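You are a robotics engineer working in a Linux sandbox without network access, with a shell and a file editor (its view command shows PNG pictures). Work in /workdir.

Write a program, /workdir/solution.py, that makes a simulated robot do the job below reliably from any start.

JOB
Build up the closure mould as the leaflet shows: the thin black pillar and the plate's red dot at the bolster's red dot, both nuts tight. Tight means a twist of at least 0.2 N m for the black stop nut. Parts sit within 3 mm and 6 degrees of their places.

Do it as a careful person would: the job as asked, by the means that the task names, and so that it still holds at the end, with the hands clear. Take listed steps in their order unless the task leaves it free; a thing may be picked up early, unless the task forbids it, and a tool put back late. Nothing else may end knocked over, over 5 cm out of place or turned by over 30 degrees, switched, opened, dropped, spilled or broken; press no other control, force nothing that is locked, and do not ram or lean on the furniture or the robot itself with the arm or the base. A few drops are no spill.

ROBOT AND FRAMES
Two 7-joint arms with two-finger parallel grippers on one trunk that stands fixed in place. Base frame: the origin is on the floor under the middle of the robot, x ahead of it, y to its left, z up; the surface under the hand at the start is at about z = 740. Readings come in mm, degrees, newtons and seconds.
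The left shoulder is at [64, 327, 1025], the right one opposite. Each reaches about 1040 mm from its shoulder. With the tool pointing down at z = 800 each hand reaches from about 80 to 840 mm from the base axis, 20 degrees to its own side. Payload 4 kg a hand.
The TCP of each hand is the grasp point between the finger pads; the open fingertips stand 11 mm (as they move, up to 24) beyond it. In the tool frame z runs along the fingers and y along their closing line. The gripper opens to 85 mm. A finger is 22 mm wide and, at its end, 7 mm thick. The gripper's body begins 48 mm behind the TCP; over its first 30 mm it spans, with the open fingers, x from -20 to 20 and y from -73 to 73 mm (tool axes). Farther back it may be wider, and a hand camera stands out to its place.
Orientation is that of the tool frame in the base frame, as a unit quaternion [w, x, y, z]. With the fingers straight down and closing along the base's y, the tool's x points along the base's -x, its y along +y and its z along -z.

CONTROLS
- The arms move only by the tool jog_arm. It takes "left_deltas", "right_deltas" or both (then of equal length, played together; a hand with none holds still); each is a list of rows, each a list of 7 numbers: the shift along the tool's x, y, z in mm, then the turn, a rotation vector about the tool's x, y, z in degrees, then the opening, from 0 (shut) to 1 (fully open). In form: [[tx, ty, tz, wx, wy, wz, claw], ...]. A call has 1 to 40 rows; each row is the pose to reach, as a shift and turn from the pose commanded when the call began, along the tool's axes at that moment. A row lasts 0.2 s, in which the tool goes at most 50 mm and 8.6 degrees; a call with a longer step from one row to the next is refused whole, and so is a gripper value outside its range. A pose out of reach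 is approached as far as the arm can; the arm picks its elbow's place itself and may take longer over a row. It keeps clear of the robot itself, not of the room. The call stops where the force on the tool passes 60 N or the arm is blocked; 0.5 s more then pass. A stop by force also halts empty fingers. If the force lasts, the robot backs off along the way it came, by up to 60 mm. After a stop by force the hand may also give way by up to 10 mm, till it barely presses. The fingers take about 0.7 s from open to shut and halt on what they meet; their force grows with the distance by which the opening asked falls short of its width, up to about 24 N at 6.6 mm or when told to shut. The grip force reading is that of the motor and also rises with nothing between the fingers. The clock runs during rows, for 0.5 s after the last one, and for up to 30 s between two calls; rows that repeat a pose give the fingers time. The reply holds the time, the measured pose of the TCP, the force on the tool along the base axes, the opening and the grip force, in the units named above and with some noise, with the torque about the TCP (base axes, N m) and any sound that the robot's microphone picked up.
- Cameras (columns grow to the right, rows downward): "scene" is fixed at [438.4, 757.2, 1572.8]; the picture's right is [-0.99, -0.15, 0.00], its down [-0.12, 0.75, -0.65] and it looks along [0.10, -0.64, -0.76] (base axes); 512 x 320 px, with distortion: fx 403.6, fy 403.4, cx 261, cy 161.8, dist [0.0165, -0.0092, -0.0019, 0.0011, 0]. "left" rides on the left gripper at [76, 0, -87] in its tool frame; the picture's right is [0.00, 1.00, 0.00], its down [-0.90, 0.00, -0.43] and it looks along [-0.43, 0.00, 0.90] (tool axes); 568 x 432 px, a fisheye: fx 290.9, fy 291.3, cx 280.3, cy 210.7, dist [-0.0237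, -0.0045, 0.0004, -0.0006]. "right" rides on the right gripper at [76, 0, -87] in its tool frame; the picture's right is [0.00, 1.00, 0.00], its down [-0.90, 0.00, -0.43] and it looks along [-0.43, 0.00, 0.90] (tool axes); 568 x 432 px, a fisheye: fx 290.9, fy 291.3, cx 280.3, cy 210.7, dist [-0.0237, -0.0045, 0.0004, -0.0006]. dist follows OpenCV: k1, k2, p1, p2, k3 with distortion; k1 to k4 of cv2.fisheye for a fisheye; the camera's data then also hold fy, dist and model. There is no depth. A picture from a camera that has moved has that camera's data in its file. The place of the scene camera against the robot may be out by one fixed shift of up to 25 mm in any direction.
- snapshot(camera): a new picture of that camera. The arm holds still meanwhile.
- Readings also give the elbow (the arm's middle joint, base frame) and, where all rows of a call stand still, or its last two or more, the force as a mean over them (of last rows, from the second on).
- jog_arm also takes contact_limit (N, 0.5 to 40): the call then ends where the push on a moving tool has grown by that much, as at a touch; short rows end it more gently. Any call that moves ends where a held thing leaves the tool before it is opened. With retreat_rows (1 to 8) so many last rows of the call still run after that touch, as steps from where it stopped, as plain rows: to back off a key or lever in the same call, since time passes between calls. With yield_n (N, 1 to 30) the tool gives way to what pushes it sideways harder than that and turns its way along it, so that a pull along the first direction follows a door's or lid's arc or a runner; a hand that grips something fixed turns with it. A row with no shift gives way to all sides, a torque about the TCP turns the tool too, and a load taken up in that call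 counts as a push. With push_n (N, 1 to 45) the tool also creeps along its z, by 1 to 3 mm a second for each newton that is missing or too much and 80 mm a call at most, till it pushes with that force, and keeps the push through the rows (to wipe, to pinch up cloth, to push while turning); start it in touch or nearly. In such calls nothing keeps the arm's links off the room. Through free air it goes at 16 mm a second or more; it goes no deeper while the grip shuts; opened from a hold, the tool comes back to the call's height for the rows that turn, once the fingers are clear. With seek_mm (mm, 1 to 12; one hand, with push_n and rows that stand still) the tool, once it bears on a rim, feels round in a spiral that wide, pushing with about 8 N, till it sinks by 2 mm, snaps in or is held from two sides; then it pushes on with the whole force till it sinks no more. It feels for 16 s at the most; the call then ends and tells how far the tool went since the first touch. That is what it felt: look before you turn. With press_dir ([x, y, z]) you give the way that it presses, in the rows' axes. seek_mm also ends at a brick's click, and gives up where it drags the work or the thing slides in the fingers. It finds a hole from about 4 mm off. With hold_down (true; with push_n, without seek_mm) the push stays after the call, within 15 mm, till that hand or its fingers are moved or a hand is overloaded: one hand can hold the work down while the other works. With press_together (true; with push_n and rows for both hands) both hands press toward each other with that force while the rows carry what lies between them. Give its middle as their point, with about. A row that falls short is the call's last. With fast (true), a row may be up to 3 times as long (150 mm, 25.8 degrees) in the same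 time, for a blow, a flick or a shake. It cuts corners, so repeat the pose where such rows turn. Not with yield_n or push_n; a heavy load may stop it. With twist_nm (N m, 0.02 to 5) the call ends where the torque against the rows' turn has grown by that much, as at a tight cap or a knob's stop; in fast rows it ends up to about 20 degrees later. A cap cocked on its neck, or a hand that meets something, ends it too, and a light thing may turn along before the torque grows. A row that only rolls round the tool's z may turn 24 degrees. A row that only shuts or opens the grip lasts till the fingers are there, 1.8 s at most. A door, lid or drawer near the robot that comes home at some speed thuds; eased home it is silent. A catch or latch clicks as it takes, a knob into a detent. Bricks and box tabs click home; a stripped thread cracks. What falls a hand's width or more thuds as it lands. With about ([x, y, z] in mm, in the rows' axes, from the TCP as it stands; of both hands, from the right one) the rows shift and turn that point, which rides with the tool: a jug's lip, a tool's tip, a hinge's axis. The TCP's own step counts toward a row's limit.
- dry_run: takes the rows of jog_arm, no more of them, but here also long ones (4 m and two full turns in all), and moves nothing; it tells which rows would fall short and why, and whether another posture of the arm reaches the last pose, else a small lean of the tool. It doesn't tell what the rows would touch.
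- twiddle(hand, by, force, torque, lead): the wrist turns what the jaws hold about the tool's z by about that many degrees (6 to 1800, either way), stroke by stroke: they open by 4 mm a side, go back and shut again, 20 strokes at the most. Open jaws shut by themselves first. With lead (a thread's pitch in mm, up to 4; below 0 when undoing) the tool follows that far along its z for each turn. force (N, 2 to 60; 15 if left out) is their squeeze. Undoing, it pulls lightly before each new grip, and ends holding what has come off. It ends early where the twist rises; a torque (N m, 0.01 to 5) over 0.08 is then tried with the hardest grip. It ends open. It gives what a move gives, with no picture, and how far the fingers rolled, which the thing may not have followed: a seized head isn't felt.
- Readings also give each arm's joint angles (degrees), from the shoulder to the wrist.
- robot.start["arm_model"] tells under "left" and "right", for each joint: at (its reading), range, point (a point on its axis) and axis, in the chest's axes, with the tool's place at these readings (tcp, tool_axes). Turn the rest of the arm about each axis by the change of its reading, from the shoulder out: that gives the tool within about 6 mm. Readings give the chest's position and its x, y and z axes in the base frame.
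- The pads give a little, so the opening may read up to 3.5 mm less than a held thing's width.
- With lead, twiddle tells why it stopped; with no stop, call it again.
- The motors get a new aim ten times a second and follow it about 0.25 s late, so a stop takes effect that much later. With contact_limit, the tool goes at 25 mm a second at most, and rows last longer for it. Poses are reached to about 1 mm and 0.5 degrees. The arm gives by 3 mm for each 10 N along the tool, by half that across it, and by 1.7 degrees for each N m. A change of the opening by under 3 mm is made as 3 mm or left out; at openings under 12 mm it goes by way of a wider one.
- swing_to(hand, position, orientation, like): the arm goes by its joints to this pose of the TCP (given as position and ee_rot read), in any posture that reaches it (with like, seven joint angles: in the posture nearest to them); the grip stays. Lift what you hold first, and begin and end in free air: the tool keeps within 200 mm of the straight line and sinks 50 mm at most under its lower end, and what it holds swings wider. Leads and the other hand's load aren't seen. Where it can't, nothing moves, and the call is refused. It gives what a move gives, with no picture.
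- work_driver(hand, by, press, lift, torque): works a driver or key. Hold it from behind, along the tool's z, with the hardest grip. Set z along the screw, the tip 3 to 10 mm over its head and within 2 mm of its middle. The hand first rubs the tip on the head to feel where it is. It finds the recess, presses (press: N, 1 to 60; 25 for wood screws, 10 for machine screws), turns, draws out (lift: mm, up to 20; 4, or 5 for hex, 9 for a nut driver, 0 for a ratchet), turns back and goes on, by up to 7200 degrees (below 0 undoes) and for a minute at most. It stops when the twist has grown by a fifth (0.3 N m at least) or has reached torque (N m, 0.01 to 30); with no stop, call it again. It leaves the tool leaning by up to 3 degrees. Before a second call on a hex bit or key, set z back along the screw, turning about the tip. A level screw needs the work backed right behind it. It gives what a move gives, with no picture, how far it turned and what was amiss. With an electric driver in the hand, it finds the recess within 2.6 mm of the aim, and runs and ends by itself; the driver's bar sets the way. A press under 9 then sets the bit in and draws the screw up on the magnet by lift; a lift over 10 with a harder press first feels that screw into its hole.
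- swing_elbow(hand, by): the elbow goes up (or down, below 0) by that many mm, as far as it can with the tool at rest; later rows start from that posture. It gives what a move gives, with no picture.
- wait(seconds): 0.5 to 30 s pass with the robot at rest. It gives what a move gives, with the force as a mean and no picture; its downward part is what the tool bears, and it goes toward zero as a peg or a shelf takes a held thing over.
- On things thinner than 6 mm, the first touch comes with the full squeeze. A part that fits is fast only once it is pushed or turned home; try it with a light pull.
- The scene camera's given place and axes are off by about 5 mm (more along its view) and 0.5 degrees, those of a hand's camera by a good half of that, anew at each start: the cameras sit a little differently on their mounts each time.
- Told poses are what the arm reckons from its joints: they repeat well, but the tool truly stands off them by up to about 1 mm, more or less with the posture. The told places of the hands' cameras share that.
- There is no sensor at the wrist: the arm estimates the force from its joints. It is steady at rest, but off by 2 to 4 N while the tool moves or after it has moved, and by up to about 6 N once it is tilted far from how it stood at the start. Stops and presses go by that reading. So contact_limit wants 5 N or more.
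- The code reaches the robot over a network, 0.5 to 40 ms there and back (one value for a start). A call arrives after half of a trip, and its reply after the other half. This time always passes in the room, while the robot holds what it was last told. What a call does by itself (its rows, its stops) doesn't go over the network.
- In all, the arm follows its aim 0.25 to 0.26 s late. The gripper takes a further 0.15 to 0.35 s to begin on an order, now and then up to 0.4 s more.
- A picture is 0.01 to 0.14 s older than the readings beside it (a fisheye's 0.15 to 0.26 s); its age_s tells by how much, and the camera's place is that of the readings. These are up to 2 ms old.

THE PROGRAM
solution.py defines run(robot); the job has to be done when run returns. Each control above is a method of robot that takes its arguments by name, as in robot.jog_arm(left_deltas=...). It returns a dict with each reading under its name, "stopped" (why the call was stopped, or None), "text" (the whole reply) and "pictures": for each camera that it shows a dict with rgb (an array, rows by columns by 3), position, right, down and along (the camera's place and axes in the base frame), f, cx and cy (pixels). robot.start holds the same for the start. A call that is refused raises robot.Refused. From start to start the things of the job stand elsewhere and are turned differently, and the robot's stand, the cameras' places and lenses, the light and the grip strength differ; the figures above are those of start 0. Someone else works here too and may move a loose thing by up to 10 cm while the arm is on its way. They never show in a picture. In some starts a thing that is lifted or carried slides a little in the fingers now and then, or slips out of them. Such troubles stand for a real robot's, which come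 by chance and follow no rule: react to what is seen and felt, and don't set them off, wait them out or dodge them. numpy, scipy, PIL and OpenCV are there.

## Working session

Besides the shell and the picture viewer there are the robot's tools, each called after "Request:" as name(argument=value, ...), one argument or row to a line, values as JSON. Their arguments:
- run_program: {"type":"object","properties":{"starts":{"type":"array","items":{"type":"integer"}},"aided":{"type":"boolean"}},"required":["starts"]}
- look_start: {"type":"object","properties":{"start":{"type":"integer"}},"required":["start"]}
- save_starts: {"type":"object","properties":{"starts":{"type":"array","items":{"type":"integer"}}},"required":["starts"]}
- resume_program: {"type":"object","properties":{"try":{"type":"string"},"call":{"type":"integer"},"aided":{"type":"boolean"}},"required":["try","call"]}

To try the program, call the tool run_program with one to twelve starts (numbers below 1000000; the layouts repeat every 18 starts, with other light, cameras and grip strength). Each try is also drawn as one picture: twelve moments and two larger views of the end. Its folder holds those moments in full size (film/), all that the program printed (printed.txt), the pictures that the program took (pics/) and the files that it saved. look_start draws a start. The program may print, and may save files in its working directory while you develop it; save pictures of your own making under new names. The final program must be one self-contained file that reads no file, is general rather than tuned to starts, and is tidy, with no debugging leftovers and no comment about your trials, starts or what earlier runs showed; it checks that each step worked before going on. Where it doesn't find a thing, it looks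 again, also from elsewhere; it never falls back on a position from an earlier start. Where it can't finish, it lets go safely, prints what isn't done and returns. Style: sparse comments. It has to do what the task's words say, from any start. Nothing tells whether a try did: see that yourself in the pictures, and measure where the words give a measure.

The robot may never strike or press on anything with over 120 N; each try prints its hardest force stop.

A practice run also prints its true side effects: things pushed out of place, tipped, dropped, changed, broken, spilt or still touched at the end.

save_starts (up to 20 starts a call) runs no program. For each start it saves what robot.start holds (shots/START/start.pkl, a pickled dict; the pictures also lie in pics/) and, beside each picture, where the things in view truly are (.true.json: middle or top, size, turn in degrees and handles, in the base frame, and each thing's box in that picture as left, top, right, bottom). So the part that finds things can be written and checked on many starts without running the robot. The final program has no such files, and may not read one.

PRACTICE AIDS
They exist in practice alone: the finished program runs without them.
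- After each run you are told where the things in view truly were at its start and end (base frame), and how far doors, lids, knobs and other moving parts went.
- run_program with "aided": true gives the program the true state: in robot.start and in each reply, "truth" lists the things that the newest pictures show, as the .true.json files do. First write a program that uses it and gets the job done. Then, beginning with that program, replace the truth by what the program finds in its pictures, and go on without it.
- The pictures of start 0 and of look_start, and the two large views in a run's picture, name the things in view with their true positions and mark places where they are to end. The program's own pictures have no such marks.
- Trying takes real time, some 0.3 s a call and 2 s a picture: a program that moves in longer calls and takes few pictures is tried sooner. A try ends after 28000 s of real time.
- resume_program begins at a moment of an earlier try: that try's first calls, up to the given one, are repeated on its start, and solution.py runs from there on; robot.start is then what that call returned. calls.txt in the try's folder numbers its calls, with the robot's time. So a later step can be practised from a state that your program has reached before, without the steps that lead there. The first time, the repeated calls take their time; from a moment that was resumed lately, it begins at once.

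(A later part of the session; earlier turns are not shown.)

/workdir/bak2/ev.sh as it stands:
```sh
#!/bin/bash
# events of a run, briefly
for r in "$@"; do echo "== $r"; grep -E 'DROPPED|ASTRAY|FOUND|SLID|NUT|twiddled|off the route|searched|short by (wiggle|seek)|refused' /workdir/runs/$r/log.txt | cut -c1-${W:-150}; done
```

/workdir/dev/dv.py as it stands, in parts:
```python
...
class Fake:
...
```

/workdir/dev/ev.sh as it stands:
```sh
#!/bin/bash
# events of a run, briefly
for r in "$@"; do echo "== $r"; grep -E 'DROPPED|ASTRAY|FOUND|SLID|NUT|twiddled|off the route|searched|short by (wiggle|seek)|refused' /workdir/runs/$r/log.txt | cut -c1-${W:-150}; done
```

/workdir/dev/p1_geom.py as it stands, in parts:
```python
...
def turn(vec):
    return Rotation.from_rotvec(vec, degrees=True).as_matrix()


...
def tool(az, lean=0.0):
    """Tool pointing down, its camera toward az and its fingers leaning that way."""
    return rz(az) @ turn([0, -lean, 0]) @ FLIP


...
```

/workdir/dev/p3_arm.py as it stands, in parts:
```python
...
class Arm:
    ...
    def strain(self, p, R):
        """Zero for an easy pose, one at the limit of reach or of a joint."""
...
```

View /workdir/runs/017_start83/film.png

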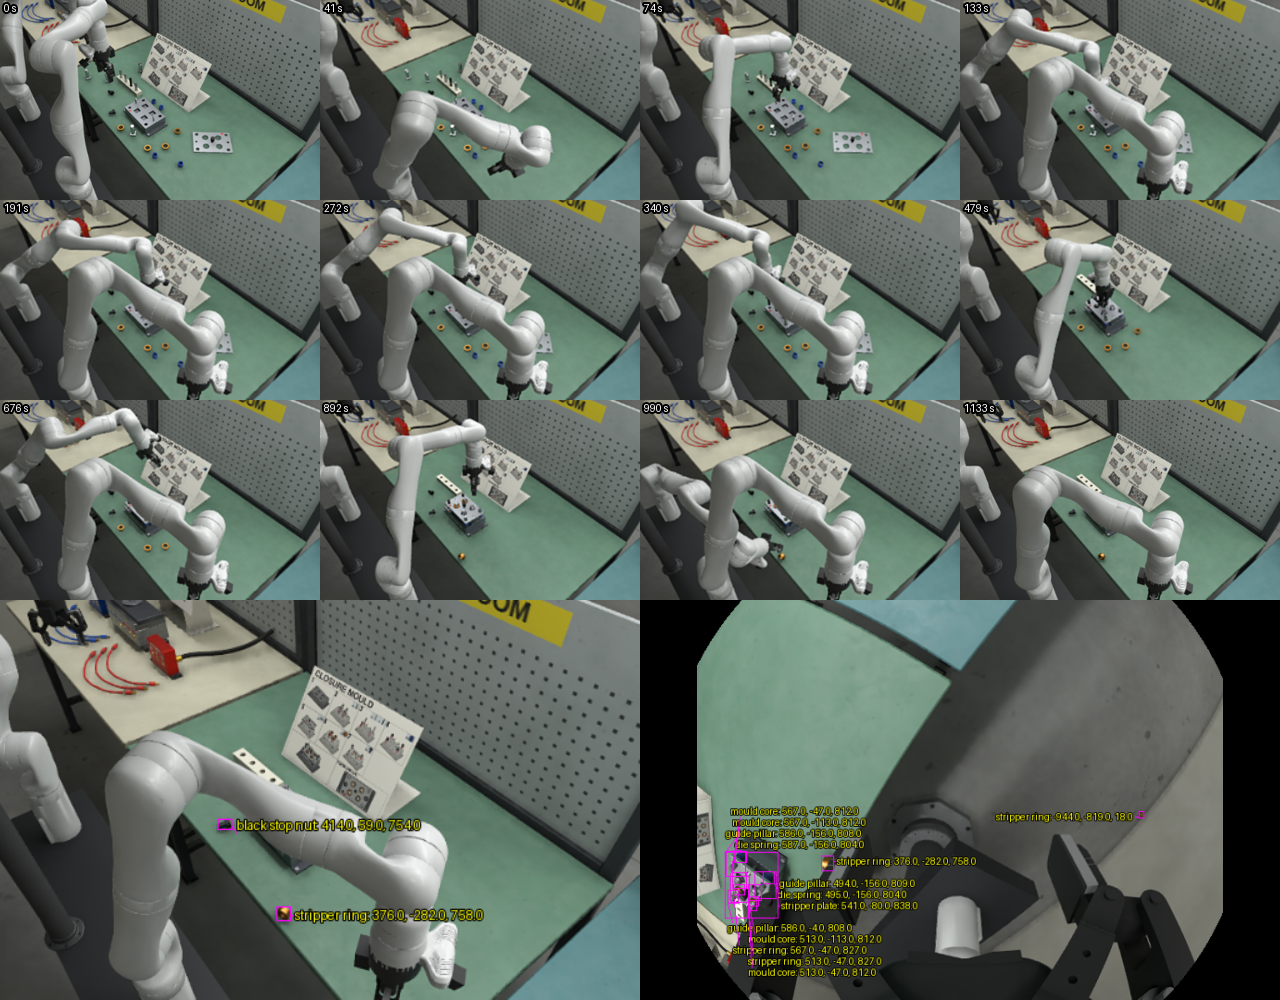

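```bash
cd /workdir/runs/017_start83; sed -n 336,352p log.txt | cut -c1-230; echo ...; sed -n 500,520p log.txt | cut -c1-230; echo ...; sed -n 612,690p log.txt | cut -c1-230
```

```text
[233 483s] MOVE ring right [ 612.93 -269.78  748.07] tilt 0.0 to [512.73 -47.95 818.65] 0.0 cost 1.24 final True swing None pick 0.0 [0. 0. 0.] put -15.0 [ 0.  0. -0.]
[233 483s]   route [50.    0.    0.   46.48]
[234 489s]     mv r 18  to [ 612.9 -269.8  831.1] err [-0.5 -0.   0.1] [ 0.1 -0.1 -0.1] F [ 0.2 -0.2 -1.2] w 65.2 q [ 17  46  20  81 -17  56   6] 
[235 489s]   seen ring [0.09 0.12 0.  ] 0.57 true err [-1.  -0.7  0.1]
[236 491s]     mv r 5  to [ 613.  -269.7  801.1] err [-0.5  0.4 -0.6] [ 0.1 -0.  -0.1] F [-0.6  0.4 -1.8] w 55.2 q [ 16  48  19  82 -18  53   7] 
[237 492s]     mv r 7 {'contact_limit': 9} to [ 613.  -269.7  772.5] err [ 0.1  0.3 -0.3] [ 0.1  0.1 -0.1] F [-0.5  0.  -1. ] w 55.2 q [ 16  51  18  82 -18  49   8] 
[238 494s]     mv r 2  to [ 613.  -269.6  772.4] err [0.1 0.3 0.1] [ 0.1 -0.  -0.1] F [-0.6  0.  -0.7] w 34.8 q [ 16  51  18  82 -18  49   8] 
[239 496s]     mv r 6  to [ 613.1 -269.5  822.4] err [-0.3  0.6  0.7] [ 0.1 -0.  -0.1] F [-0.2 -0.2 -1.2] w 34.8 q [ 16  47  19  81 -17  55   6] 
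[239 496s]   route [120.     0.     0.    50.03]
[240 500s]     mv r 18  to [512.3 -47.6 905.1] err [-0.3  0.   0.1] [0.  0.  0.3] F [ 0.  -0.3 -1.8] w 0.0 q [ 46  38  24  81 -16  64 -34] stopped in row 18 (right hand): the held thing left the tool; the commanded pose is now the
[241 501s]   text wait heard: thud, thud, thud
[241 501s] DROPPED ring [511.94 -47.63 880.88]
[242 503s]     mv r 6  to [512.  -47.7 955.3] err [ 0.2 -0.3  0. ] [-0.  -0.1 -0. ] F [-0.2 -0.8 -0.5] w 0.0 q [ 46  35  25  76 -15  71 -35] 
[242 503s] ASTRAY the ring slipped out of the fingers
[242 503s]   route [ 0.    0.    0.   87.45]
[243 505s]     mv r 8  to [549.2 -94.2 983. ] err [ 0.1  0.4 -0.1] [ 0.1 -0.1  0. ] F [-1.9  0.2  0. ] w 84.8 q [ 42  36  31  71 -18  77 -52] 
[244 505s]   route [  0.     0.     0.   112.49]
...
[347 768s] MOVE ring left [ 427.06 -258.87  748.11] tilt 0.0 to [ 566.73 -113.94  818.65] 0.0 cost 1.55 final True swing None pick -60.0 [-0. -5. -0.] put -45.0 [ 0. -5.  0.]
[347 768s]   route [50.    0.    0.16 26.71]
[348 772s]     mv l 16  to [ 425.  -255.2  831.1] err [0.2 0.  0.2] [-0.1  0.1  0.1] F [-0.7  0.7  0.1] w 64.8 q [ 68  61  30  49 -28  70  15] 
[349 772s]   seen ring [ 0.25 -0.02 -0.01] 0.62 true err [-0.7 -0.9  0.1]
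[350 774s]     mv l 5  to [ 426.5 -257.5  801.1] err [-0.4  0.3 -0.4] [-0.   0.2  0.1] F [-0.3 -0.6  0.4] w 54.8 q [ 68  64  29  50 -29  67  15] 
[351 776s]     mv l 7 {'contact_limit': 9} to [ 426.5 -257.5  773.1] err [-0.4 -0.2 -0.3] [-0.1  0.1  0.1] F [-0.6  0.3  0.5] w 54.8 q [ 68  66  28  51 -29  64  16] 
[352 778s]     mv l 2  to [ 426.4 -257.5  773. ] err [0.  0.4 0.7] [0.  0.2 0.1] F [-0.5  0.5  0.1] w 34.8 q [ 68  65  28  51 -29  64  16] 
[353 780s]     mv l 6  to [ 426.4 -257.4  823.2] err [0.  0.2 0.5] [-0.1  0.   0. ] F [-0.9 -0.2 -0.9] w 34.8 q [ 68  62  30  48 -29  70  15] 
[353 780s]   route [120.     0.     0.58  52.56]
[354 781s]   text jog_arm left joints allow a turn about the tool's z of: [170.0, -190.0] | heard: thud | stopped in row 5 (left hand): the held thing left the tool; the commanded pose is now the measured one
[354 781s]     mv l 16  to [ 565.4 -112.5  906.2] err [-138.8 -144.5   25.7] [  0.2  -0.4 -15. ] F [-0.7 -0.6  1. ] w 4.0 q [ 66  58  30  37 -26  84  11] stopped in row 5 (left hand): the held thing left the tool; the commanded po
[355 783s]   text wait 
[355 783s] DROPPED ring [ 427.73 -259.03  905.8 ]
[356 784s]     mv l 6  to [ 426.6 -257.3  981.4] err [-0.3  0.2 -0.1] [0.  0.  0.1] F [-0.9  0.3  0.4] w 0.0 q [ 64  57  30  28 -26  93   9] 
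[356 784s] ASTRAY the ring slipped out of the fingers
[356 784s]   route [  0.   150.     1.27 216.4 ]
[357 791s]     mv l 30  to [ 306.6  682.4 1080. ] err [-0.8  0.1  1. ] [ 0.2 -0.  -0.1] F [-1.8  0.7  1.2] w 0.0 q [-11  25  70  82 -24  88  24] 
[357 791s]   route [  0.   150.     0.79 199.6 ]
[358 797s]     mv r 23  to [ 371.7 -360.4  954.5] err [ 0.8  0.2 -0.1] [ 0.3  0.  -0.3] F [-0.1 -0.3 -1.1] w 85.2 q [-38  20   2 117 -37  70 141] 
[359 797s]   route [  0.   150.     0.77 199.45]
[360 802s]     mv r 21  to [ 465.  -305.6  983. ] err [0.5 0.1 0.1] [-0.1  0.1 -0.1] F [-2.  -0.5 -1.8] w 85.2 q [ 44  23  58 100 -21  69 -21] 
...
[433 969s]   review nut 0.85
[433 969s]   seat ring [33.  27.  78.7] -4.0:0.27 -3.7:0.25 16.8:0.19 19.3:0.18 24.3:0.10 False true err [ -0.4 -66.7  -0.3]
[433 969s]   seat ring [ 33.  -27.   78.7] -3.8:0.35 -3.3:0.37 10.8:0.24 19.0:0.16 27.6:0.08 False true err [ -0.4 -66.8  -0.3]
[433 969s]   hunt ring 361
[433 969s] MOVE ring left [ 375.35 -282.99  757.58] tilt 90.0 to [ 572. -353.  740.] 0.0 cost 3.76 final False swing None pick -158.15 [ 0. 45. -0.] put -90.0 [  0. -45.   0.]
[433 969s]   route [  0.   150.     1.2  122.23]
[434 983s]     mv r 22  to [ 306.6 -682.  1080. ] err [ 0.4 -0.3  0.6] [-0.3 -0.1  0.1] F [-0.3  0.  -0.1] w 85.2 q [-18  20  54  82 -16  85  17] 
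[434 983s]   route [  0.   150.     0.97  77.5 ]
[435 990s]     mv l 34  to [ 331.3 -300.6  850.1] err [13.  42.9 10.5] [-0.9  1.9 10.9] F [-0.8  0.5 -0.7] w 65.2 q [ 79  74 -13  28  50 100  62] 
[435 990s]   off the route None
[436 991s]     mv l 8  to [ 344.3 -257.7 1000. ] err [  -0.5   -1.2 -133.1] [-0.1 -0.  -0. ] F [-1.3  0.3 -1. ] w 65.2 q [ 79  73 -13  28  50 100  63] 
[437 998s]   route [  0.   150.     1.01 110.83]
[438 1004s]     mv l 35  to [ 331.3 -300.6  850.1] err [25.6 78.3 69. ] [-2.2  3.6 20.4] F [-1.  1. -1.] w 65.2 q [ 72  70 -30  26  62 110  58] 
[438 1004s]   off the route None
[439 1005s]     mv l 6  to [ 356.9 -222.3 1000. ] err [  0.6   0.4 -79.6] [-0.1 -0.1  0.1] F [-1.2  1.1 -0.8] w 65.2 q [ 72  70 -30  26  62 110  58] 
[440 1011s]   route [  0.   150.     1.14 190.3 ]
[441 1018s]     mv l 36  to [ 331.3 -300.6  850.1] err [ 30.  100.6 113.7] [-2.8  4.1 25.6] F [-0.2  0.5  0.1] w 65.2 q [ 72  67 -27  23  58 115  59] 
[441 1018s]   off the route None
[442 1024s]     mv l 3  to [ 361.3 -200.  1000. ] err [ 0.4  0.  -9. ] [-0.2  0.1 -0.2] F [ 0.7  0.4 -0.6] w 65.2 q [ 87  73  94  21 -45 117  85] 
[443 1031s] ASTRAY the left arm does not get to its place
[443 1031s]   route [  0.   150.     2.28 204.96]
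[444 1038s]     mv l 32  to [ 211.3 -375.5  959. ] err [ 9.3 31.   3.2] [1.  0.7 3.6] F [-0.8 -0.3  0.4] w 85.2 q [ 66  53 -48  57  60  75 -73] 
[444 1038s]   off the route None
[445 1039s]     mv l 3  to [ 220.6 -344.5 1000. ] err [ -0.2   0.3 -36.7] [0. 0. 0.] F [-0.5  0.   0.2] w 85.2 q [ 66  53 -48  57  60  75 -73] 
[446 1045s]   route [  0.   150.     2.31 254.96]
[447 1051s]     mv l 33  to [ 211.3 -375.5  959. ] err [16.1 46.2 53.2] [1.  0.9 5.5] F [-1.5 -0.4 -0.6] w 85.2 q [ 65  50 -50  55  58  80 -71] 
[447 1051s]   off the route None
[448 1052s]     mv l 2  to [ 227.4 -329.3 1012.2] err [ 0.1  0.3 -0.1] [-0.1  0.1 -0.1] F [-1.5 -0.4 -1.1] w 85.2 q [ 65  50 -50  55  58  80 -71] 
[449 1058s]   route [  0.   150.     2.35 304.96]
[450 1065s]     mv l 34  to [ 211.3 -375.5  959. ] err [ 23.   45.  105.1] [0.8 1.  5.8] F [-0.8  0.3  1. ] w 85.2 q [ 67  49 -50  45  58  87 -65] 
[450 1065s]   off the route None
[451 1066s]     mv l 2  to [ 234.3 -330.5 1064.1] err [0.2 0.3 0.4] [-0.  -0.1  0. ] F [-0.9  0.4  0.9] w 85.2 q [ 66  49 -50  45  57  87 -65] 
[452 1072s]   route [  0.     0.     0.55 328.78]
[453 1074s]     mv l 5  to [ 306.6  682.4 1080. ] err [ 0.1 -0.2  0.9] [0.1 0.1 0. ] F [-1.   0.7  0.7] w 85.2 q [-53  16   2  81  -1  83   1] 
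[453 1074s]   route [  0.    70.     1.04 204.96]
[454 1078s]     mv r 15  to [ 421.2 -364.5  959. ] err [-0.9  0.2  0.7] [ 0.1  0.  -0.1] F [-1.8 -1.1 -2.2] w 85.2 q [ 62  21  62 115   8  52 -88] 
[455 1078s]   route [  0.     0.     0.71 199.6 ]
[456 1080s]     mv r 10  to [ 425.  -203.7  954.5] err [-0.1  0.8  1. ] [-0.1  0.3  0.2] F [-1.4  0.5  0.4] w 85.2 q [  95   25   60  123   28   40 -100] 
[457 1080s]   route [  0.     0.     0.72 199.6 ]
[458 1082s]     mv r 8  to [ 299.4 -157.5  954.5] err [ 0.  -0.4  0.8] [ 0.1  0.  -0.2] F [-0.8 -0.6 -0.8] w 85.2 q [ 120   22   61  126   25   54 -118] 
[459 1082s]   review ring 0.64
[459 1082s]   hunt ring 46
[459 1082s]   route [  0.     0.     0.71 199.6 ]
[460 1085s]     mv r 5  to [ 329.6 -164.2  954.5] err [ 0.5 -0.1  0.3] [ 0.   0.  -0.1] F [-2.2 -0.8 -1.8] w 85.2 q [ 114   23   61  125   27   50 -114] 
[461 1085s]   route [  0.   150.     1.31 199.89]
[462 1092s]     mv r 21  to [ 456.6 -356.   969.1] err [0.5 0.3 0.5] [ 0.  -0.3 -0.1] F [-0.3  1.7  0. ] w 85.2 q [-30  18 -22 102  -6  60  92] 
[463 1092s]   route [  0.     0.     0.74 204.96]
[464 1094s]     mv r 9  to [ 325.8 -467.3  959. ] err [-0.1  0.1  0.1] [-0.1 -0.3  0. ] F [-1.4  0.8  1.1] w 85.2 q [-61  16 -16 112 -17  68 134] 
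[465 1094s]   route [  0.    70.     0.91 204.79]
[466 1099s]     mv r 23  to [ 306.6 -682.  1080. ] err [ 0.6 -0.4  0. ] [0.  0.  0.1] F [-1.2  0.1  0.3] w 85.2 q [-46  16  12  81  -3  83   4] 
[466 1099s]   route [  0.   150.     2.39 199.6 ]
[467 1106s]     mv l 31  to [ 194.  -300.6  954.5] err [20.8 46.9  7.1] [-0.1  2.2  3.3] F [-0.9 -0.3  0.1] w 85.2 q [  74   53  -44   64   68   94 -121] 
[467 1106s]   off the route None
[468 1106s]     mv l 3  to [ 214.8 -253.7 1000. ] err [  0.1   0.1 -36. ] [-0.   0.1  0. ] F [-0.6  0.  -0.1] w 85.2 q [  74   53  -44   64   68   94 -120] 
[469 1114s]   route [240.   150.     2.34 489.6 ]
[470 1122s]     mv l 40  to [ 194.  -300.6  954.5] err [ 41.7  95.2 286.8] [-0.3  4.8  6.7] F [-1.2  0.5 -1.1] w 85.2 q [ 92  43  13  17  30 117 -74] 
[471 1122s] FAILED Traceback (most recent call last):
  File "solution.py", line 1827, in work
    self.make_move()
    ~~~~~~~~~~~~~~^^
  File "solution.py", line 1787, in make_move
    if not self.pick(move):
           ~~~~~~~~~^^^^^^
  File "solution.py", line 1569, in pick
    self.travel(arm, above, R)
    ~~~~~~~~~~~^^^^^^^^^^^^^^^
  File "solution.py", line 1190, in travel
    raise Astray('the %s arm does not get to its place' % arm.name, p)
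<run_path>.Astray: the left arm does not get to its place

During handling of the above exception, another exception occurred:

Traceback (most recent call last):
  File "solution.py", line 1851, in run
    job.work()
    ~~~~~~~~^^
  File "solution.py", line 1831, in work
    self.recover(*(self.clear_hands() or (trouble.spot, trouble.yaw)))
    ~~~~~~~~~~~~^^^^^^^^^^^^^^^^^^^^^^^^^^^^^^^^^^^^^^^^^^^^^^^^^^^^^^
```

```bash
cd /workdir/dev; cat dv.py | head -80; ls; grep -h 'off the route' ../runs/*/log.txt | wc -l; grep -c 'off the route' ../runs/01[3-7]*/log.txt | grep -v ':0'
```

```text
from util import *
import time, os
for _f in ('p1_geom','p2_things','p2b_hunt','p3_arm','p4_plan', 'p5_look', 'p6_job','log'): exec(compile(open(f'/workdir/dev/{_f}.py').read(),_f,'exec'))
np.set_printoptions(suppress=True,precision=2,linewidth=200)
VERBOSE=True
def log(*a):
    if VERBOSE: print(*[np.round(x, 2) if isinstance(x, (np.ndarray, float, np.floating)) else x for x in a])
def dev_note(*a): pass
def truth(s):
    T={}
    for c in ['scene','left','right']:
        for t in json.load(open(f'/workdir/shots/{s%18}/pics/000_{c}.true.json'))['things']: T[tuple(t['centre'])]=t
    return list(T.values())
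CAMR=np.array([[0,1,0],[-.9026,0,-.4305],[-.4305,0,.9026]]).T
import functools
@functools.lru_cache(None)
def mat_of(f): return View(dict(json.load(open(f[:-4]+'.json')),rgb=cv2.imread(f)[...,::-1])).mat if os.path.exists(f) else None
def load(f,width=None):
    v=View(dict(json.load(open(f[:-4]+'.json')),rgb=cv2.imread(f)[...,::-1]),mat_of(os.path.dirname(f)+'/000_'+('left' if 'left' in os.path.basename(f) else 'right')+'.png')); v.name=f
    v.toolR=v.R@CAMR.T; v.tcp=v.p-v.toolR@CAMERA_AT
    if width is not None: v.cover(carried(hand_balls(round(min(width,85))),v.tcp,v.toolR))
    return v
def rundir(r): return f'/workdir/runs/{r}' if os.path.isdir(f'/workdir/runs/{r}') else sorted(glob.glob(f'/workdir/runs/{r}*'))[0]
def files(r): return [f for f in sorted(glob.glob(f'{rundir(r)}/pics/*.png')) if 'scene' not in f and '/000_' not in f]
def unpickle(f):
    out=[]
    with open(f,'rb') as h:
        while True:
            try: out.append(pickle.load(h))
            except EOFError: return out
class Run:
    def __init__(s,r):
        s.d=rundir(r); s.pics={p[0]:p for p in unpickle(s.d+'/pictures.pkl')}
        s.notes=[(c,tag,[Thing(*t) for t in ts]) for c,tag,ts in unpickle(s.d+'/notes.pkl')] if os.path.exists(s.d+'/notes.pkl') else []
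        s.files=dict(zip(s.pics,sorted(files(r),key=lambda f:int(os.path.basename(f).split('_')[0]))[-len(s.pics):])); assert len(s.files)==len(s.pics)
    def view(s,c):
        _,name,p,R,w,m,held,T=s.pics[c]
        v=load(s.files[c],w).shifted(m); v.tcp,v.toolR,v.width,v.arm=p,R,w,name; v.held=held and Thing(*held); v.truth=T
        return v
class Fake:
    Refused=RuntimeError
    def __init__(s,k): s.start=pickle.load(open(f'/workdir/shots/{k%18}/start.pkl','rb'))
def draw(v,things,k=3,crop=None,others=(),g=1):
    im=cv2.resize(gam(v.rgb[...,::-1],g),None,fx=k,fy=k,interpolation=cv2.INTER_CUBIC)
    for t,col in zip(things,[(0,0,255),(0,255,255),(255,0,255)]*20):
        P,_=t.edges(v.p,others)
        for q in v.project(P): cv2.circle(im,(int(round((q[0]+.5)*k-.5)),int(round((q[1]+.5)*k-.5))),1 if k>2.5 else 0,col,-1)
    if crop:
        c=(v.project(things[0].middle)*k).astype(int); h=int(crop*k)
        im=cv2.copyMakeBorder(im,h,h,h,h,0); c=np.clip(c,0,[im.shape[1]-2*h,im.shape[0]-2*h]); im=im[c[1]:c[1]+2*h,c[0]:c[0]+2*h].copy()
    return im
bak1
base.py
build.py
cal004.npy
cal004b.npy
cases.pkl
dv.py
ef.py
ev.sh
ex1.py
ex2.py
ex3.py
ex4.py
ex5.py
ex6.py
log.py
m004.npy
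m1.py
m2.py
m3.py
m4.py
mkcases.py
o1.txt
o2.txt
old2_p2b.py
old2_p4.py
old3_p4.py
old_p1.py
old_p2.py
old_p3.py
old_p4.py
p1_geom.py
p2_things.py
p2b_hunt.py
p3_arm.py
p4_plan.py
p5_look.py
p6_job.py
t1.py
t10.py
t11.py
t12.py
t13.py
t14.py
t15.py
t16.py
t17.py
t18.py
t19.py
t2.py
t20.py
t21.py
t22.py
t23.py
t24.py
t25.py
t26.py
t27.py
t28.py
t3.py
t30.py
t31.py
t32.py
t33.py
t34.py
t35.py
t36.py
t4.py
t40.py
t41.py
t42.py
t43.py
t44.py
t45.py
t46.py
t47.py
t48.py
t49.py
t5.py
t6.py
t7.py
t8.py
t9.py
tune.py
util.py
vw.py
world0.pkl
world1.pkl
world10.pkl
world11.pkl
world16.pkl
world18.pkl
world19.pkl
world2.pkl
world20.pkl
world21.pkl
world3.pkl
world7.pkl
world9.pkl
18
../runs/013_start21/log.txt:1
../runs/017_start83/log.txt:8
```

```bash
cd /workdir/dev; W=130 ./ev.sh $(cd ../runs; ls -d 017_* | grep -v 83) | grep -v -E 'twiddled.* None|short by wiggle|ASTRAY the .* slipped'
```

```text
== 017_start19
[335 871s]   twiddled [640.2  50.2 872.8] 42.0 the twist at the wrist rose to the torque asked for [ 17.6  56.3 -21.9  51.3  18.9 
[379 1116s]   twiddled [ 640.  -109.9  873.1] 42.0 the twist at the wrist rose to the torque asked for [ 29.2  51.3  19.8  60.1 -1
== 017_start21
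[201 425s] ASTRAY the fingers did not close on the spring
[209 439s]   FOUND spring [ 410.55 -380.87  751.72] 0.0 true err [-0.5  0.1 -0.3]
[230 479s] DROPPED plate [ 322.3  -779.04  805.25]
[341 1020s]   twiddled [ 522.1 -452.5  874.8] 42.0 it turns too hard, or the strokes slip, at about 0.28 N m [  17.1   41.5   53. 
[379 1335s]   twiddled [ 409.8 -565.4  875.1] 42.0 it turns too hard, or the strokes slip, at about 0.25 N m [   2.2   35.6   54.7
[381 1402s]   twiddled [ 409.3 -565.5  875.1] 42.0 it turns too hard, or the strokes slip, at about 0.26 N m [ -3.   32.   45.7 10
== 017_start72
[320 860s]   twiddled [639.3 149.9 873. ] 41.6 the twist at the wrist rose to the torque asked for [  0.4  54.5 -39.5  63.   32.9 
[359 1124s]   twiddled [639.4 -10.  873. ] 41.6 the twist at the wrist rose to the torque asked for [ 30.8  57.7   6.2  44.7  -5.6
== 017_start73
[362 944s]   twiddled [639.6  49.2 874.3] 42.4 it turns too hard, or the strokes slip, at about 0.27 N m [ 21.2  55.2 -12.2  51.1 
[397 1188s]   twiddled [ 640.2 -110.3  873.5] 42.0 it turns too hard, or the strokes slip, at about 0.27 N m [ 20.8  50.9   0.6  5
== 017_start74
[271 550s] DROPPED ring [ 678.3  -202.05  917.22]
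[280 562s]   FOUND ring [ 667.76 -238.18  747.89] 0.0 true err [ 1.8  1.8 -0.1]
[329 663s] DROPPED nut [575.36 -63.35 885.18]
[339 686s]   FOUND nut [550.   -55.25 753.65] 90.0 true err 
[374 996s]   twiddled [690.   50.  872.4] 42.0 the twist at the wrist rose to the torque asked for [22.8 63.6 -4.4 32.2  4.  84.2 
[427 1402s]   twiddled [ 690.  -108.8  874.1] 42.0 the twist at the wrist rose to the torque asked for [16.4 58.7 -8.5 42.9  7.3 7
== 017_start75
[291 742s]   twiddled [ 523.1 -453.   873.8] 42.0 the twist at the wrist rose to the torque asked for [ -3.5  33.8  18.1  95.1 -12
[326 964s]   twiddled [ 410. -566.  874.] 42.0 the twist at the wrist rose to the torque asked for [   4.3   37.4   58.7  107.3  -
== 017_start79
[286 589s] DROPPED ring [ 606.03 -160.95  917.83]
[295 607s]   FOUND ring [ 594.04 -193.29  747.81] 0.0 true err [-1.  -1.3 -0.2]
[303 625s] DROPPED ring [ 622.94 -114.85  918.2 ]
[312 642s]   FOUND ring [ 607.26 -152.38  747.97] 0.0 true err [-0.7 -1.4 -0. ]
[373 917s]   twiddled [688.9  99.8 873.4] 41.6 the twist at the wrist rose to the torque asked for [ 14.5  60.2 -18.3  41.4  16.2 
[429 1183s]   twiddled [689.5 -59.6 872.6] 41.6 the twist at the wrist rose to the torque asked for [ 27.   62.   13.9  35.8 -12.1
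== 017_start81
[95 204s] DROPPED pillar [561.92 529.88 855.55]
[104 218s]   FOUND pillar [455.36 555.37 748.11] 90.09 true err [-0.6 -0.6  0.1]
[202 408s] DROPPED spring [700.7  335.37 883.91]
[211 422s]   FOUND spring [732.88 291.21 751.64] 0.0 true err [-0.1  0.2 -0.4]
[219 442s] DROPPED spring [672.6  387.76 883.81]
[236 470s]   FOUND spring [937.68 221.32 752.52] 90.0 true err [-0.3  1.3 -0.5]
[244 487s]   in hand spring [-0.5 -0.5 -0.1] [ 0. -0.] 0.3  [ 0.2 -0.4 -2.9] [-0.  0.] 0.43 * [ 0.3 -0.5 -2.9] [-0.8  0. ] 0.47  S
[279 555s] ASTRAY the spring was held awkwardly
[287 565s]   FOUND spring [782.71 283.63 752.64] 90.0 true err [-0.3 -0.4 -0.4]
[334 667s] DROPPED plate [321.72 915.06 803.27]
[367 724s] DROPPED ring [587.4  267.15 797.49]
[376 739s]   FOUND ring [585.43 246.15 748.18] 0.0 true err [ 1.4 -0.8  0.2]
[412 813s]   in hand ring [-0.1 -0.2 -0.2] [0. 0.] 0.45  [ 0.3 -0.5 -2.4] [-0. -0.] 0.64 * [ 0.5 -0.5 -2.5] [-0.8 -0. ] 0.63  SLID
[488 963s] DROPPED nut [680.47 537.65 927.28]
[505 990s]   FOUND nut [622.54 748.91 753.74] 90.0 true err 
[525 1032s]   in hand nut [-0.1  0.7 -0.4] [ 0. -0.] 0.3  [-0.   0.3 -0.9] [ 0. -0.] 0.2  [ 2.3  1.1 -2. ] [-14.3   0. ] 0.79 * SL
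[553 1244s]   twiddled [560.  488.  873.7] 41.6 the twist at the wrist rose to the torque asked for [-23.6  39.  -10.2  84.4   7.8
[576 1288s] DROPPED nut [683.89 472.25 927.2 ]
[585 1302s]   FOUND nut [679.63 552.   756.74] 180.0 true err 
[631 1559s]   twiddled [672.5 375.1 873.7] 41.6 the twist at the wrist rose to the torque asked for [-13.2  51.3 -20.1  61.3  16.7
== 017_start82
[341 883s]   twiddled [589.1 150.  873.1] 42.1 the twist at the wrist rose to the torque asked for [ -3.1  50.3 -44.1  75.4  35.4 
[377 1107s]   twiddled [589.5 -10.  873.3] 42.1 the twist at the wrist rose to the torque asked for [ 18.5  56.7 -36.5  56.2  31.1
== 017_start88
[103 238s] DROPPED pillar [637.08 121.98 826.3 ]
[291 600s] DROPPED ring [ 495.5  -137.    900.97]
[300 615s]   FOUND ring [483.38 -91.77 747.85] 0.0 true err [-0.6  1.2 -0.2]
[347 881s]   twiddled [590.3  -0.3 873.6] 41.9 it turns too hard, or the strokes slip, at about 0.32 N m [ 27.4  52.1 -10.6  57.4 
[386 1151s]   twiddled [ 589.6 -159.6  873.6] 41.9 it turns too hard, or the strokes slip, at about 0.32 N m [ 19.   41.9   2.4  7
== 017_start89
[167 367s] ASTRAY the fingers did not close on the spring
[175 385s]   FOUND spring [ 475.48 -390.21  751.63] 0.0 true err [-1.5  0.8 -0.4]
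[288 605s]   in hand ring [-1.   0.2 -1. ] [ 0.2 -0. ] 0.64  [ 0.1  0.2 -2.8] [-0.  0.] 0.77 * [ 0.3  0.2 -3. ] [-0.5  0. ] 0.76  
[303 637s] DROPPED nut [519.76  44.55 789.52]
[312 654s]   FOUND nut [517.43  46.03 753.88] 90.0 true err 
[322 687s] DROPPED nut [ 693.2  -299.75  768.92]
[332 712s]   FOUND nut [ 668.12 -235.    753.78] 90.0 true err 
[344 742s] ASTRAY the nut was held awkwardly
[352 755s]   FOUND nut [ 661.61 -298.98  753.69] 90.0 true err 
[388 992s]   twiddled [639.1  -0.6 872.2] 42.0 it turns too hard, or the strokes slip, at about 0.31 N m [28.7 58.7 -2.4 42.8  2. 
[401 1017s] DROPPED nut [574.29 139.23 801.23]
[410 1035s]   FOUND nut [580.23 137.7  753.7 ] 90.0 true err 
[418 1059s]   in hand nut [ 1.2  0.6 -0.2] [0. 0.] 0.43  [ 0.1  0.4 -5.1] [0. 0.] 0.57 * [ 0.3  0.6 -3.4] [2.5 0. ] 0.62  SLID tru
[448 1298s]   twiddled [ 639.6 -160.3  871.8] 42.4 the twist at the wrist rose to the torque asked for [ 16.4  48.5   0.3  64.4  -
```

```bash
cd /workdir/dev; cat > t50.py <<'E'
from dv import *
R0=Fake(11); A=Arm(R0,'left'); B=Arm(R0,'right')
print(A.shoulder,A.upper,A.fore,A.hand, B.shoulder)
m=R0.start['arm_model']['left']
print({k:(np.round(v,1).tolist() if k!='tool_axes' else '') for k,v in m.items()})
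def fk(m,q):
    pts=np.array(m['point'],float); ax=np.array(m['axis'],float); tcp=np.array(m['tcp'],float); T=np.array(m['tool_axes'],float)
    for k in range(7):
        S=turn(ax[k]*(q[k]-m['at'][k])); c=pts[k].copy()
        pts[k:]=c+(pts[k:]-c)@S.T; ax[k:]=ax[k:]@S.T; tcp=c+S@(tcp-c); T=T@S.T
    o=np.array(R0.start['chest position'])
    return pts+o,tcp+o,T
for q in ([79,74,-13,28,50,100,62],[72,70,-30,26,62,110,58],[66,53,-48,57,60,75,-73],[74,53,-44,64,68,94,-121],[64,57,30,28,-26,93,9]):
    P,t,T=fk(m,q); print('elbow',P[3],'wrist',P[5],'tcp',t,'z',T[2],'d',np.linalg.norm(P[5]-A.shoulder), 'strain',A.strain(t,T.T))
print(A.strain(np.array([331.3,-300.6,850.1]),tool(-158.15,45)))
E
python t50.py; grep -B3 -A3 'off the route' ../runs/013_start21/log.txt | cut -c1-220; grep -n -E '^\s*(435|436|444)\b' ../runs/017_start83/calls.txt | cut -c1-300
```

```text
[  60.2  330.1 1024.7] 420.8199377405971 314.4485649514082 309.50042003202515 [  60.2 -329.9 1024.7]
[984 4338s]   pull 1.7 [ 1.9  2.9 -5.3]
[984 4338s]   route [50.    0.    0.15 36.48]
[985 4339s]     mv r 20  to [ 408.7 -564.7  903.5] err [  0.1  -1.7 -28.1] [   0.3    0.2 -112.4] F [-1.2  3.3  7.9] w 28.0 q [ 107  -37  126  107   36   55 -140] stopped in row 3 (right hand): the force on the tool pass
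[985 4339s]   off the route stopped in row 3 (right hand): the force on the tool passed its limit at 63 N (the readings are from after the stop); the commanded pose is now the measured one
[986 4340s]     mv r 8  to [ 408.8 -566.4 1000. ] err [ -0.5   0.6 -84. ] [0.3 0.1 0.1] F [-0.1  3.8  0.6] w 0.0 q [ 105  -34  122  104   32   61 -137] stopped in row 3 (right hand): the held thing left the tool; the com
[987 4342s]   text wait stops so far: 1, the hardest at 63 N
[987 4342s] DROPPED nut [ 408.42 -565.29  889.05]
435:435 989.9 s jog_arm
436:436 990.8 s jog_arm
444:444 1038.0 s jog_armTraceback (most recent call last):
  File "/workdir/dev/t50.py", line 5, in <module>
    print({k:(np.round(v,1).tolist() if k!='tool_axes' else '') for k,v in m.items()})
              ~~~~~~~~^^^^^
    return _wrapfunc(a, 'round', decimals=decimals, out=out)
    return _wrapit(obj, method, *args, **kwds)
    result = getattr(arr, method)(*args, **kwds)
numpy._core._exceptions._UFuncOutputCastingError: Cannot cast ufunc 'multiply' output from dtype('float64') to dtype('bool') with casting rule 'same_kind'
```

```bash
cd /workdir/dev; sed -i 's/^print({k:.*/print(m)/' t50.py; python t50.py; cat t7.py; cat t33.py | head -70
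```

```text
[  60.2  330.1 1024.7] 420.8199377405971 314.4485649514082 309.50042003202515 [  60.2 -329.9 1024.7]
{'at': [36.97, 30.95, 71.77, 90.21, -29.68, 80.47, -142.55], 'range': [[-175.0, 175.0], [-126.0, 126.0], [-175.0, 175.0], [2.0, 145.0], [-175.0, 175.0], [-117.0, 117.0], [-175.0, 175.0]], 'point': [[60.0, 330.0, -128.4], [63.2, 334.3, 0.0], [153.5, 274.3, 180.4], [242.9, 204.5, 357.7], [409.3, 324.6, 320.4], [492.4, 387.9, 303.0], [492.7, 387.9, 135.6]], 'axis': [[0.0, 0.0, -1.0], [0.6014, 0.799, 0.0], [0.4109, -0.3093, 0.8576], [-0.4626, 0.7399, 0.4885], [0.784, 0.5986, -0.1641], [-0.6068, 0.7948, 0.0001], [0.0012, 0.001, -1.0]], 'slides': [False, False, False, False, False, False, False], 'tcp': [492.9, 388.0, -6.5], 'tool_axes': [[-1.0, 0.0015, -0.0012], [0.0015, 1.0, 0.001], [0.0012, 0.001, -1.0]]}
elbow [ 142.7   -65.47 1142.  ] wrist [ 162.37 -373.42 1081.56] tcp [ 337.67 -257.95  854.13] z [ 0.57  0.37 -0.73] d 713.1743731546974 strain 0.7890632298797206
elbow [ 187.93  -42.96 1171.56] wrist [ 211.43 -356.28 1158.94] tcp [ 362.03 -224.11  923.06] z [ 0.49  0.43 -0.76] d 715.5428306423833 strain 0.8382973739171481
elbow [ 202.53   28.77 1281.67] wrist [ 117.2  -271.95 1247.51] tcp [ 219.27 -347.09  965.15] z [ 0.33 -0.24 -0.91] d 644.4834485149751 strain 0.0
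elbow [ 158.95   11.62 1281.42] wrist [  29.12 -264.52 1205.47] tcp [ 217.73 -254.59  960.28] z [ 0.61  0.03 -0.79] d 622.2655708176427 strain 0.15148033563935584
elbow [ 221.22   14.09 1251.14] wrist [ 415.85 -229.41 1292.44] tcp [ 429.16 -253.66  984.18] z [ 0.04 -0.08 -1.  ] d 714.9944227193632 strain 0.8271004641559662
1.0776763703059704
from dv import *
import sys, dv
dv.VERBOSE=False
def world(s):
    W=pickle.load(open(f'world{s}.pkl','rb')); j=Job(Fake(s)); j.facing,j.bench=W.pop()
    for t in [Thing(*w) for w in W]:
        if t.kind=='bolster': j.mould=Mould(t)
        elif t.kind in('rack','leaflet'): setattr(j,t.kind,t)
        else: j.loose.append(t)
    return j
def play(j,n=99):
    out=[]; left=len(j.open)
    while j.open and len(out)<40 and left-len(j.open)<n:
        kind=j.open[0].kind
        try: m,place=j.choose()
        except Astray as e: out.append('STUCK '+kind); j.open.pop(0); continue
        j.busy=m.arm; kind=m.part.kind
        if isinstance(m,Push):
            out.append('push'); j.loose=without(j.loose,m.part.moved(m.part.p-m.shift,m.part.R),10)+[m.part]; continue
        R=hand_for(m.held,m.part)[1]; S=hand_for(m.held,m.goal)[1]
        out.append(f"{kind[:2]}{m.arm.name[0].upper()}{m.cost:.1f}"+(f"/{-split(R)[1][1]:.0f},{-split(S)[1][1]:.0f}" if min(-R[2,2],-S[2,2])<.999 else '')+('' if place else '>'))
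        j.loose=without(j.loose,m.part)
        if place: j.build_in(place)
        else: j.loose.append(m.goal)
    return out
if __name__=='__main__':
    for s in map(int,sys.argv[1:]):
        T0=time.time(); j=world(s); j.hemmed=[t for t in j.loose if j.hemmed_in(t)]; print(s,[t.kind for t in j.hemmed],round(time.time()-T0),*play(j),round(time.time()-T0))
from t7 import *
cv2.setNumThreads(1)
def staged(s,kind,rng):
    j=world(s)
    for k,places,z in STEPS:
        n=len(places) if k!=kind else rng.integers(len(places))
        for _ in range(n):
            c=sorted([t for t in j.loose if t.kind==k],key=lambda t:apart(t.p,j.mould.p))
            j.loose=without(j.loose,c[0]); j.build_in(j.open[0])
        if k==kind: break
    return j
def case(i):
    rng=np.random.default_rng(i); s=[0,2,3,9,11,16][i%6]
    kind=['core','pillar','spring','nut','core','pillar','thin pillar','ring'][(i//6)%8]
    j=staged(s,kind,rng)
    part=sorted([t for t in j.loose if t.kind==kind],key=lambda t:apart(t.p,j.mould.p))[0]
    j.loose=without(j.loose,part); th=j.things()
    for _ in range(200):
        u=max(0,rng.uniform(-.5,1)); c=part.middle*(1-u)+u*j.mould.p
        c=c[:2]+rng.normal(size=2)*(90 if kind!='ring' else 30)
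        tilt=LYING[kind] if kind!='ring' else rng.choice([0,180,90],p=[.4,.5,.1])
        t=pose_on_table(kind,*c,rng.uniform(0,360),tilt)
        gap=lambda t:min(o.distance(t.skin()).min() for o in th)
        want=rng.uniform(0,25)*(gap(t)<0)
        for k in range(20):
            if gap(t)>want: break
            t=max((t.moved(t.p+3*rz(a)[:,0],t.R) for a in range(0,360,45)),key=gap)
        x,y,_=t.middle@rz(j.facing)
        if gap(t)>0 and x>j.bench[0]+15: break
    # the other parts of this kind are left where they are, but only this one may be taken
    others=[o for o in j.loose if o.kind==kind]
    for o in others: o.kind=o.kind+' '
    j.loose.append(t)
    return j,t,gap(t)
def one(i):
    j,t,g=case(i); T0=time.time(); out=[]; ok=False
    for n in range(6):
        try: m,place=j.choose()
        except Astray as e: out.append('STUCK'); break
        j.busy=m.arm
        j.loose=[o for o in j.loose if o.kind!=t.kind]
        if isinstance(m,Push):
            out.append(f'push{np.linalg.norm(m.shift):.0f}/{angle(m.shift,t.R[:,2]):.0f}:{m.cost:.1f}'); j.loose.append(m.part); continue
        out.append(('skew%d'%m.swing if m.swing is not None else '')+('in' if place else 'lay' if m.goal.tilt>45 else 'stand')+f'{m.cost:.1f}')
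        if place: ok=True; break
        j.loose.append(m.goal)
    return ok,f"{i} w{[0,2,3,9,11,16][i%6]} {t.kind} t{t.tilt:.0f} ({t.middle[0]:.0f},{t.middle[1]:.0f}) far{min(apart(t.middle,a.shoulder) for a in j.arms):.0f} gap{g:.0f} "+' '.join(out)+f' {time.time()-T0:.0f}s',out
if __name__=='__main__':
    import multiprocessing as mp
    sel=range(int(sys.argv[1]),int(sys.argv[2])) if sys.argv[1]!='-' else list(map(int,sys.argv[2:]))
    n=0; lens=[]
    with mp.Pool(2) as p:
        for ok,l,out in p.imap(one,sel):
            n+=ok; lens.append(len(out))
            if not ok or len(out)>3 or 'push' in l or sys.argv[1]=='-': print(l,flush=True)
    print(n,'of',len(sel),np.bincount(lens))
```

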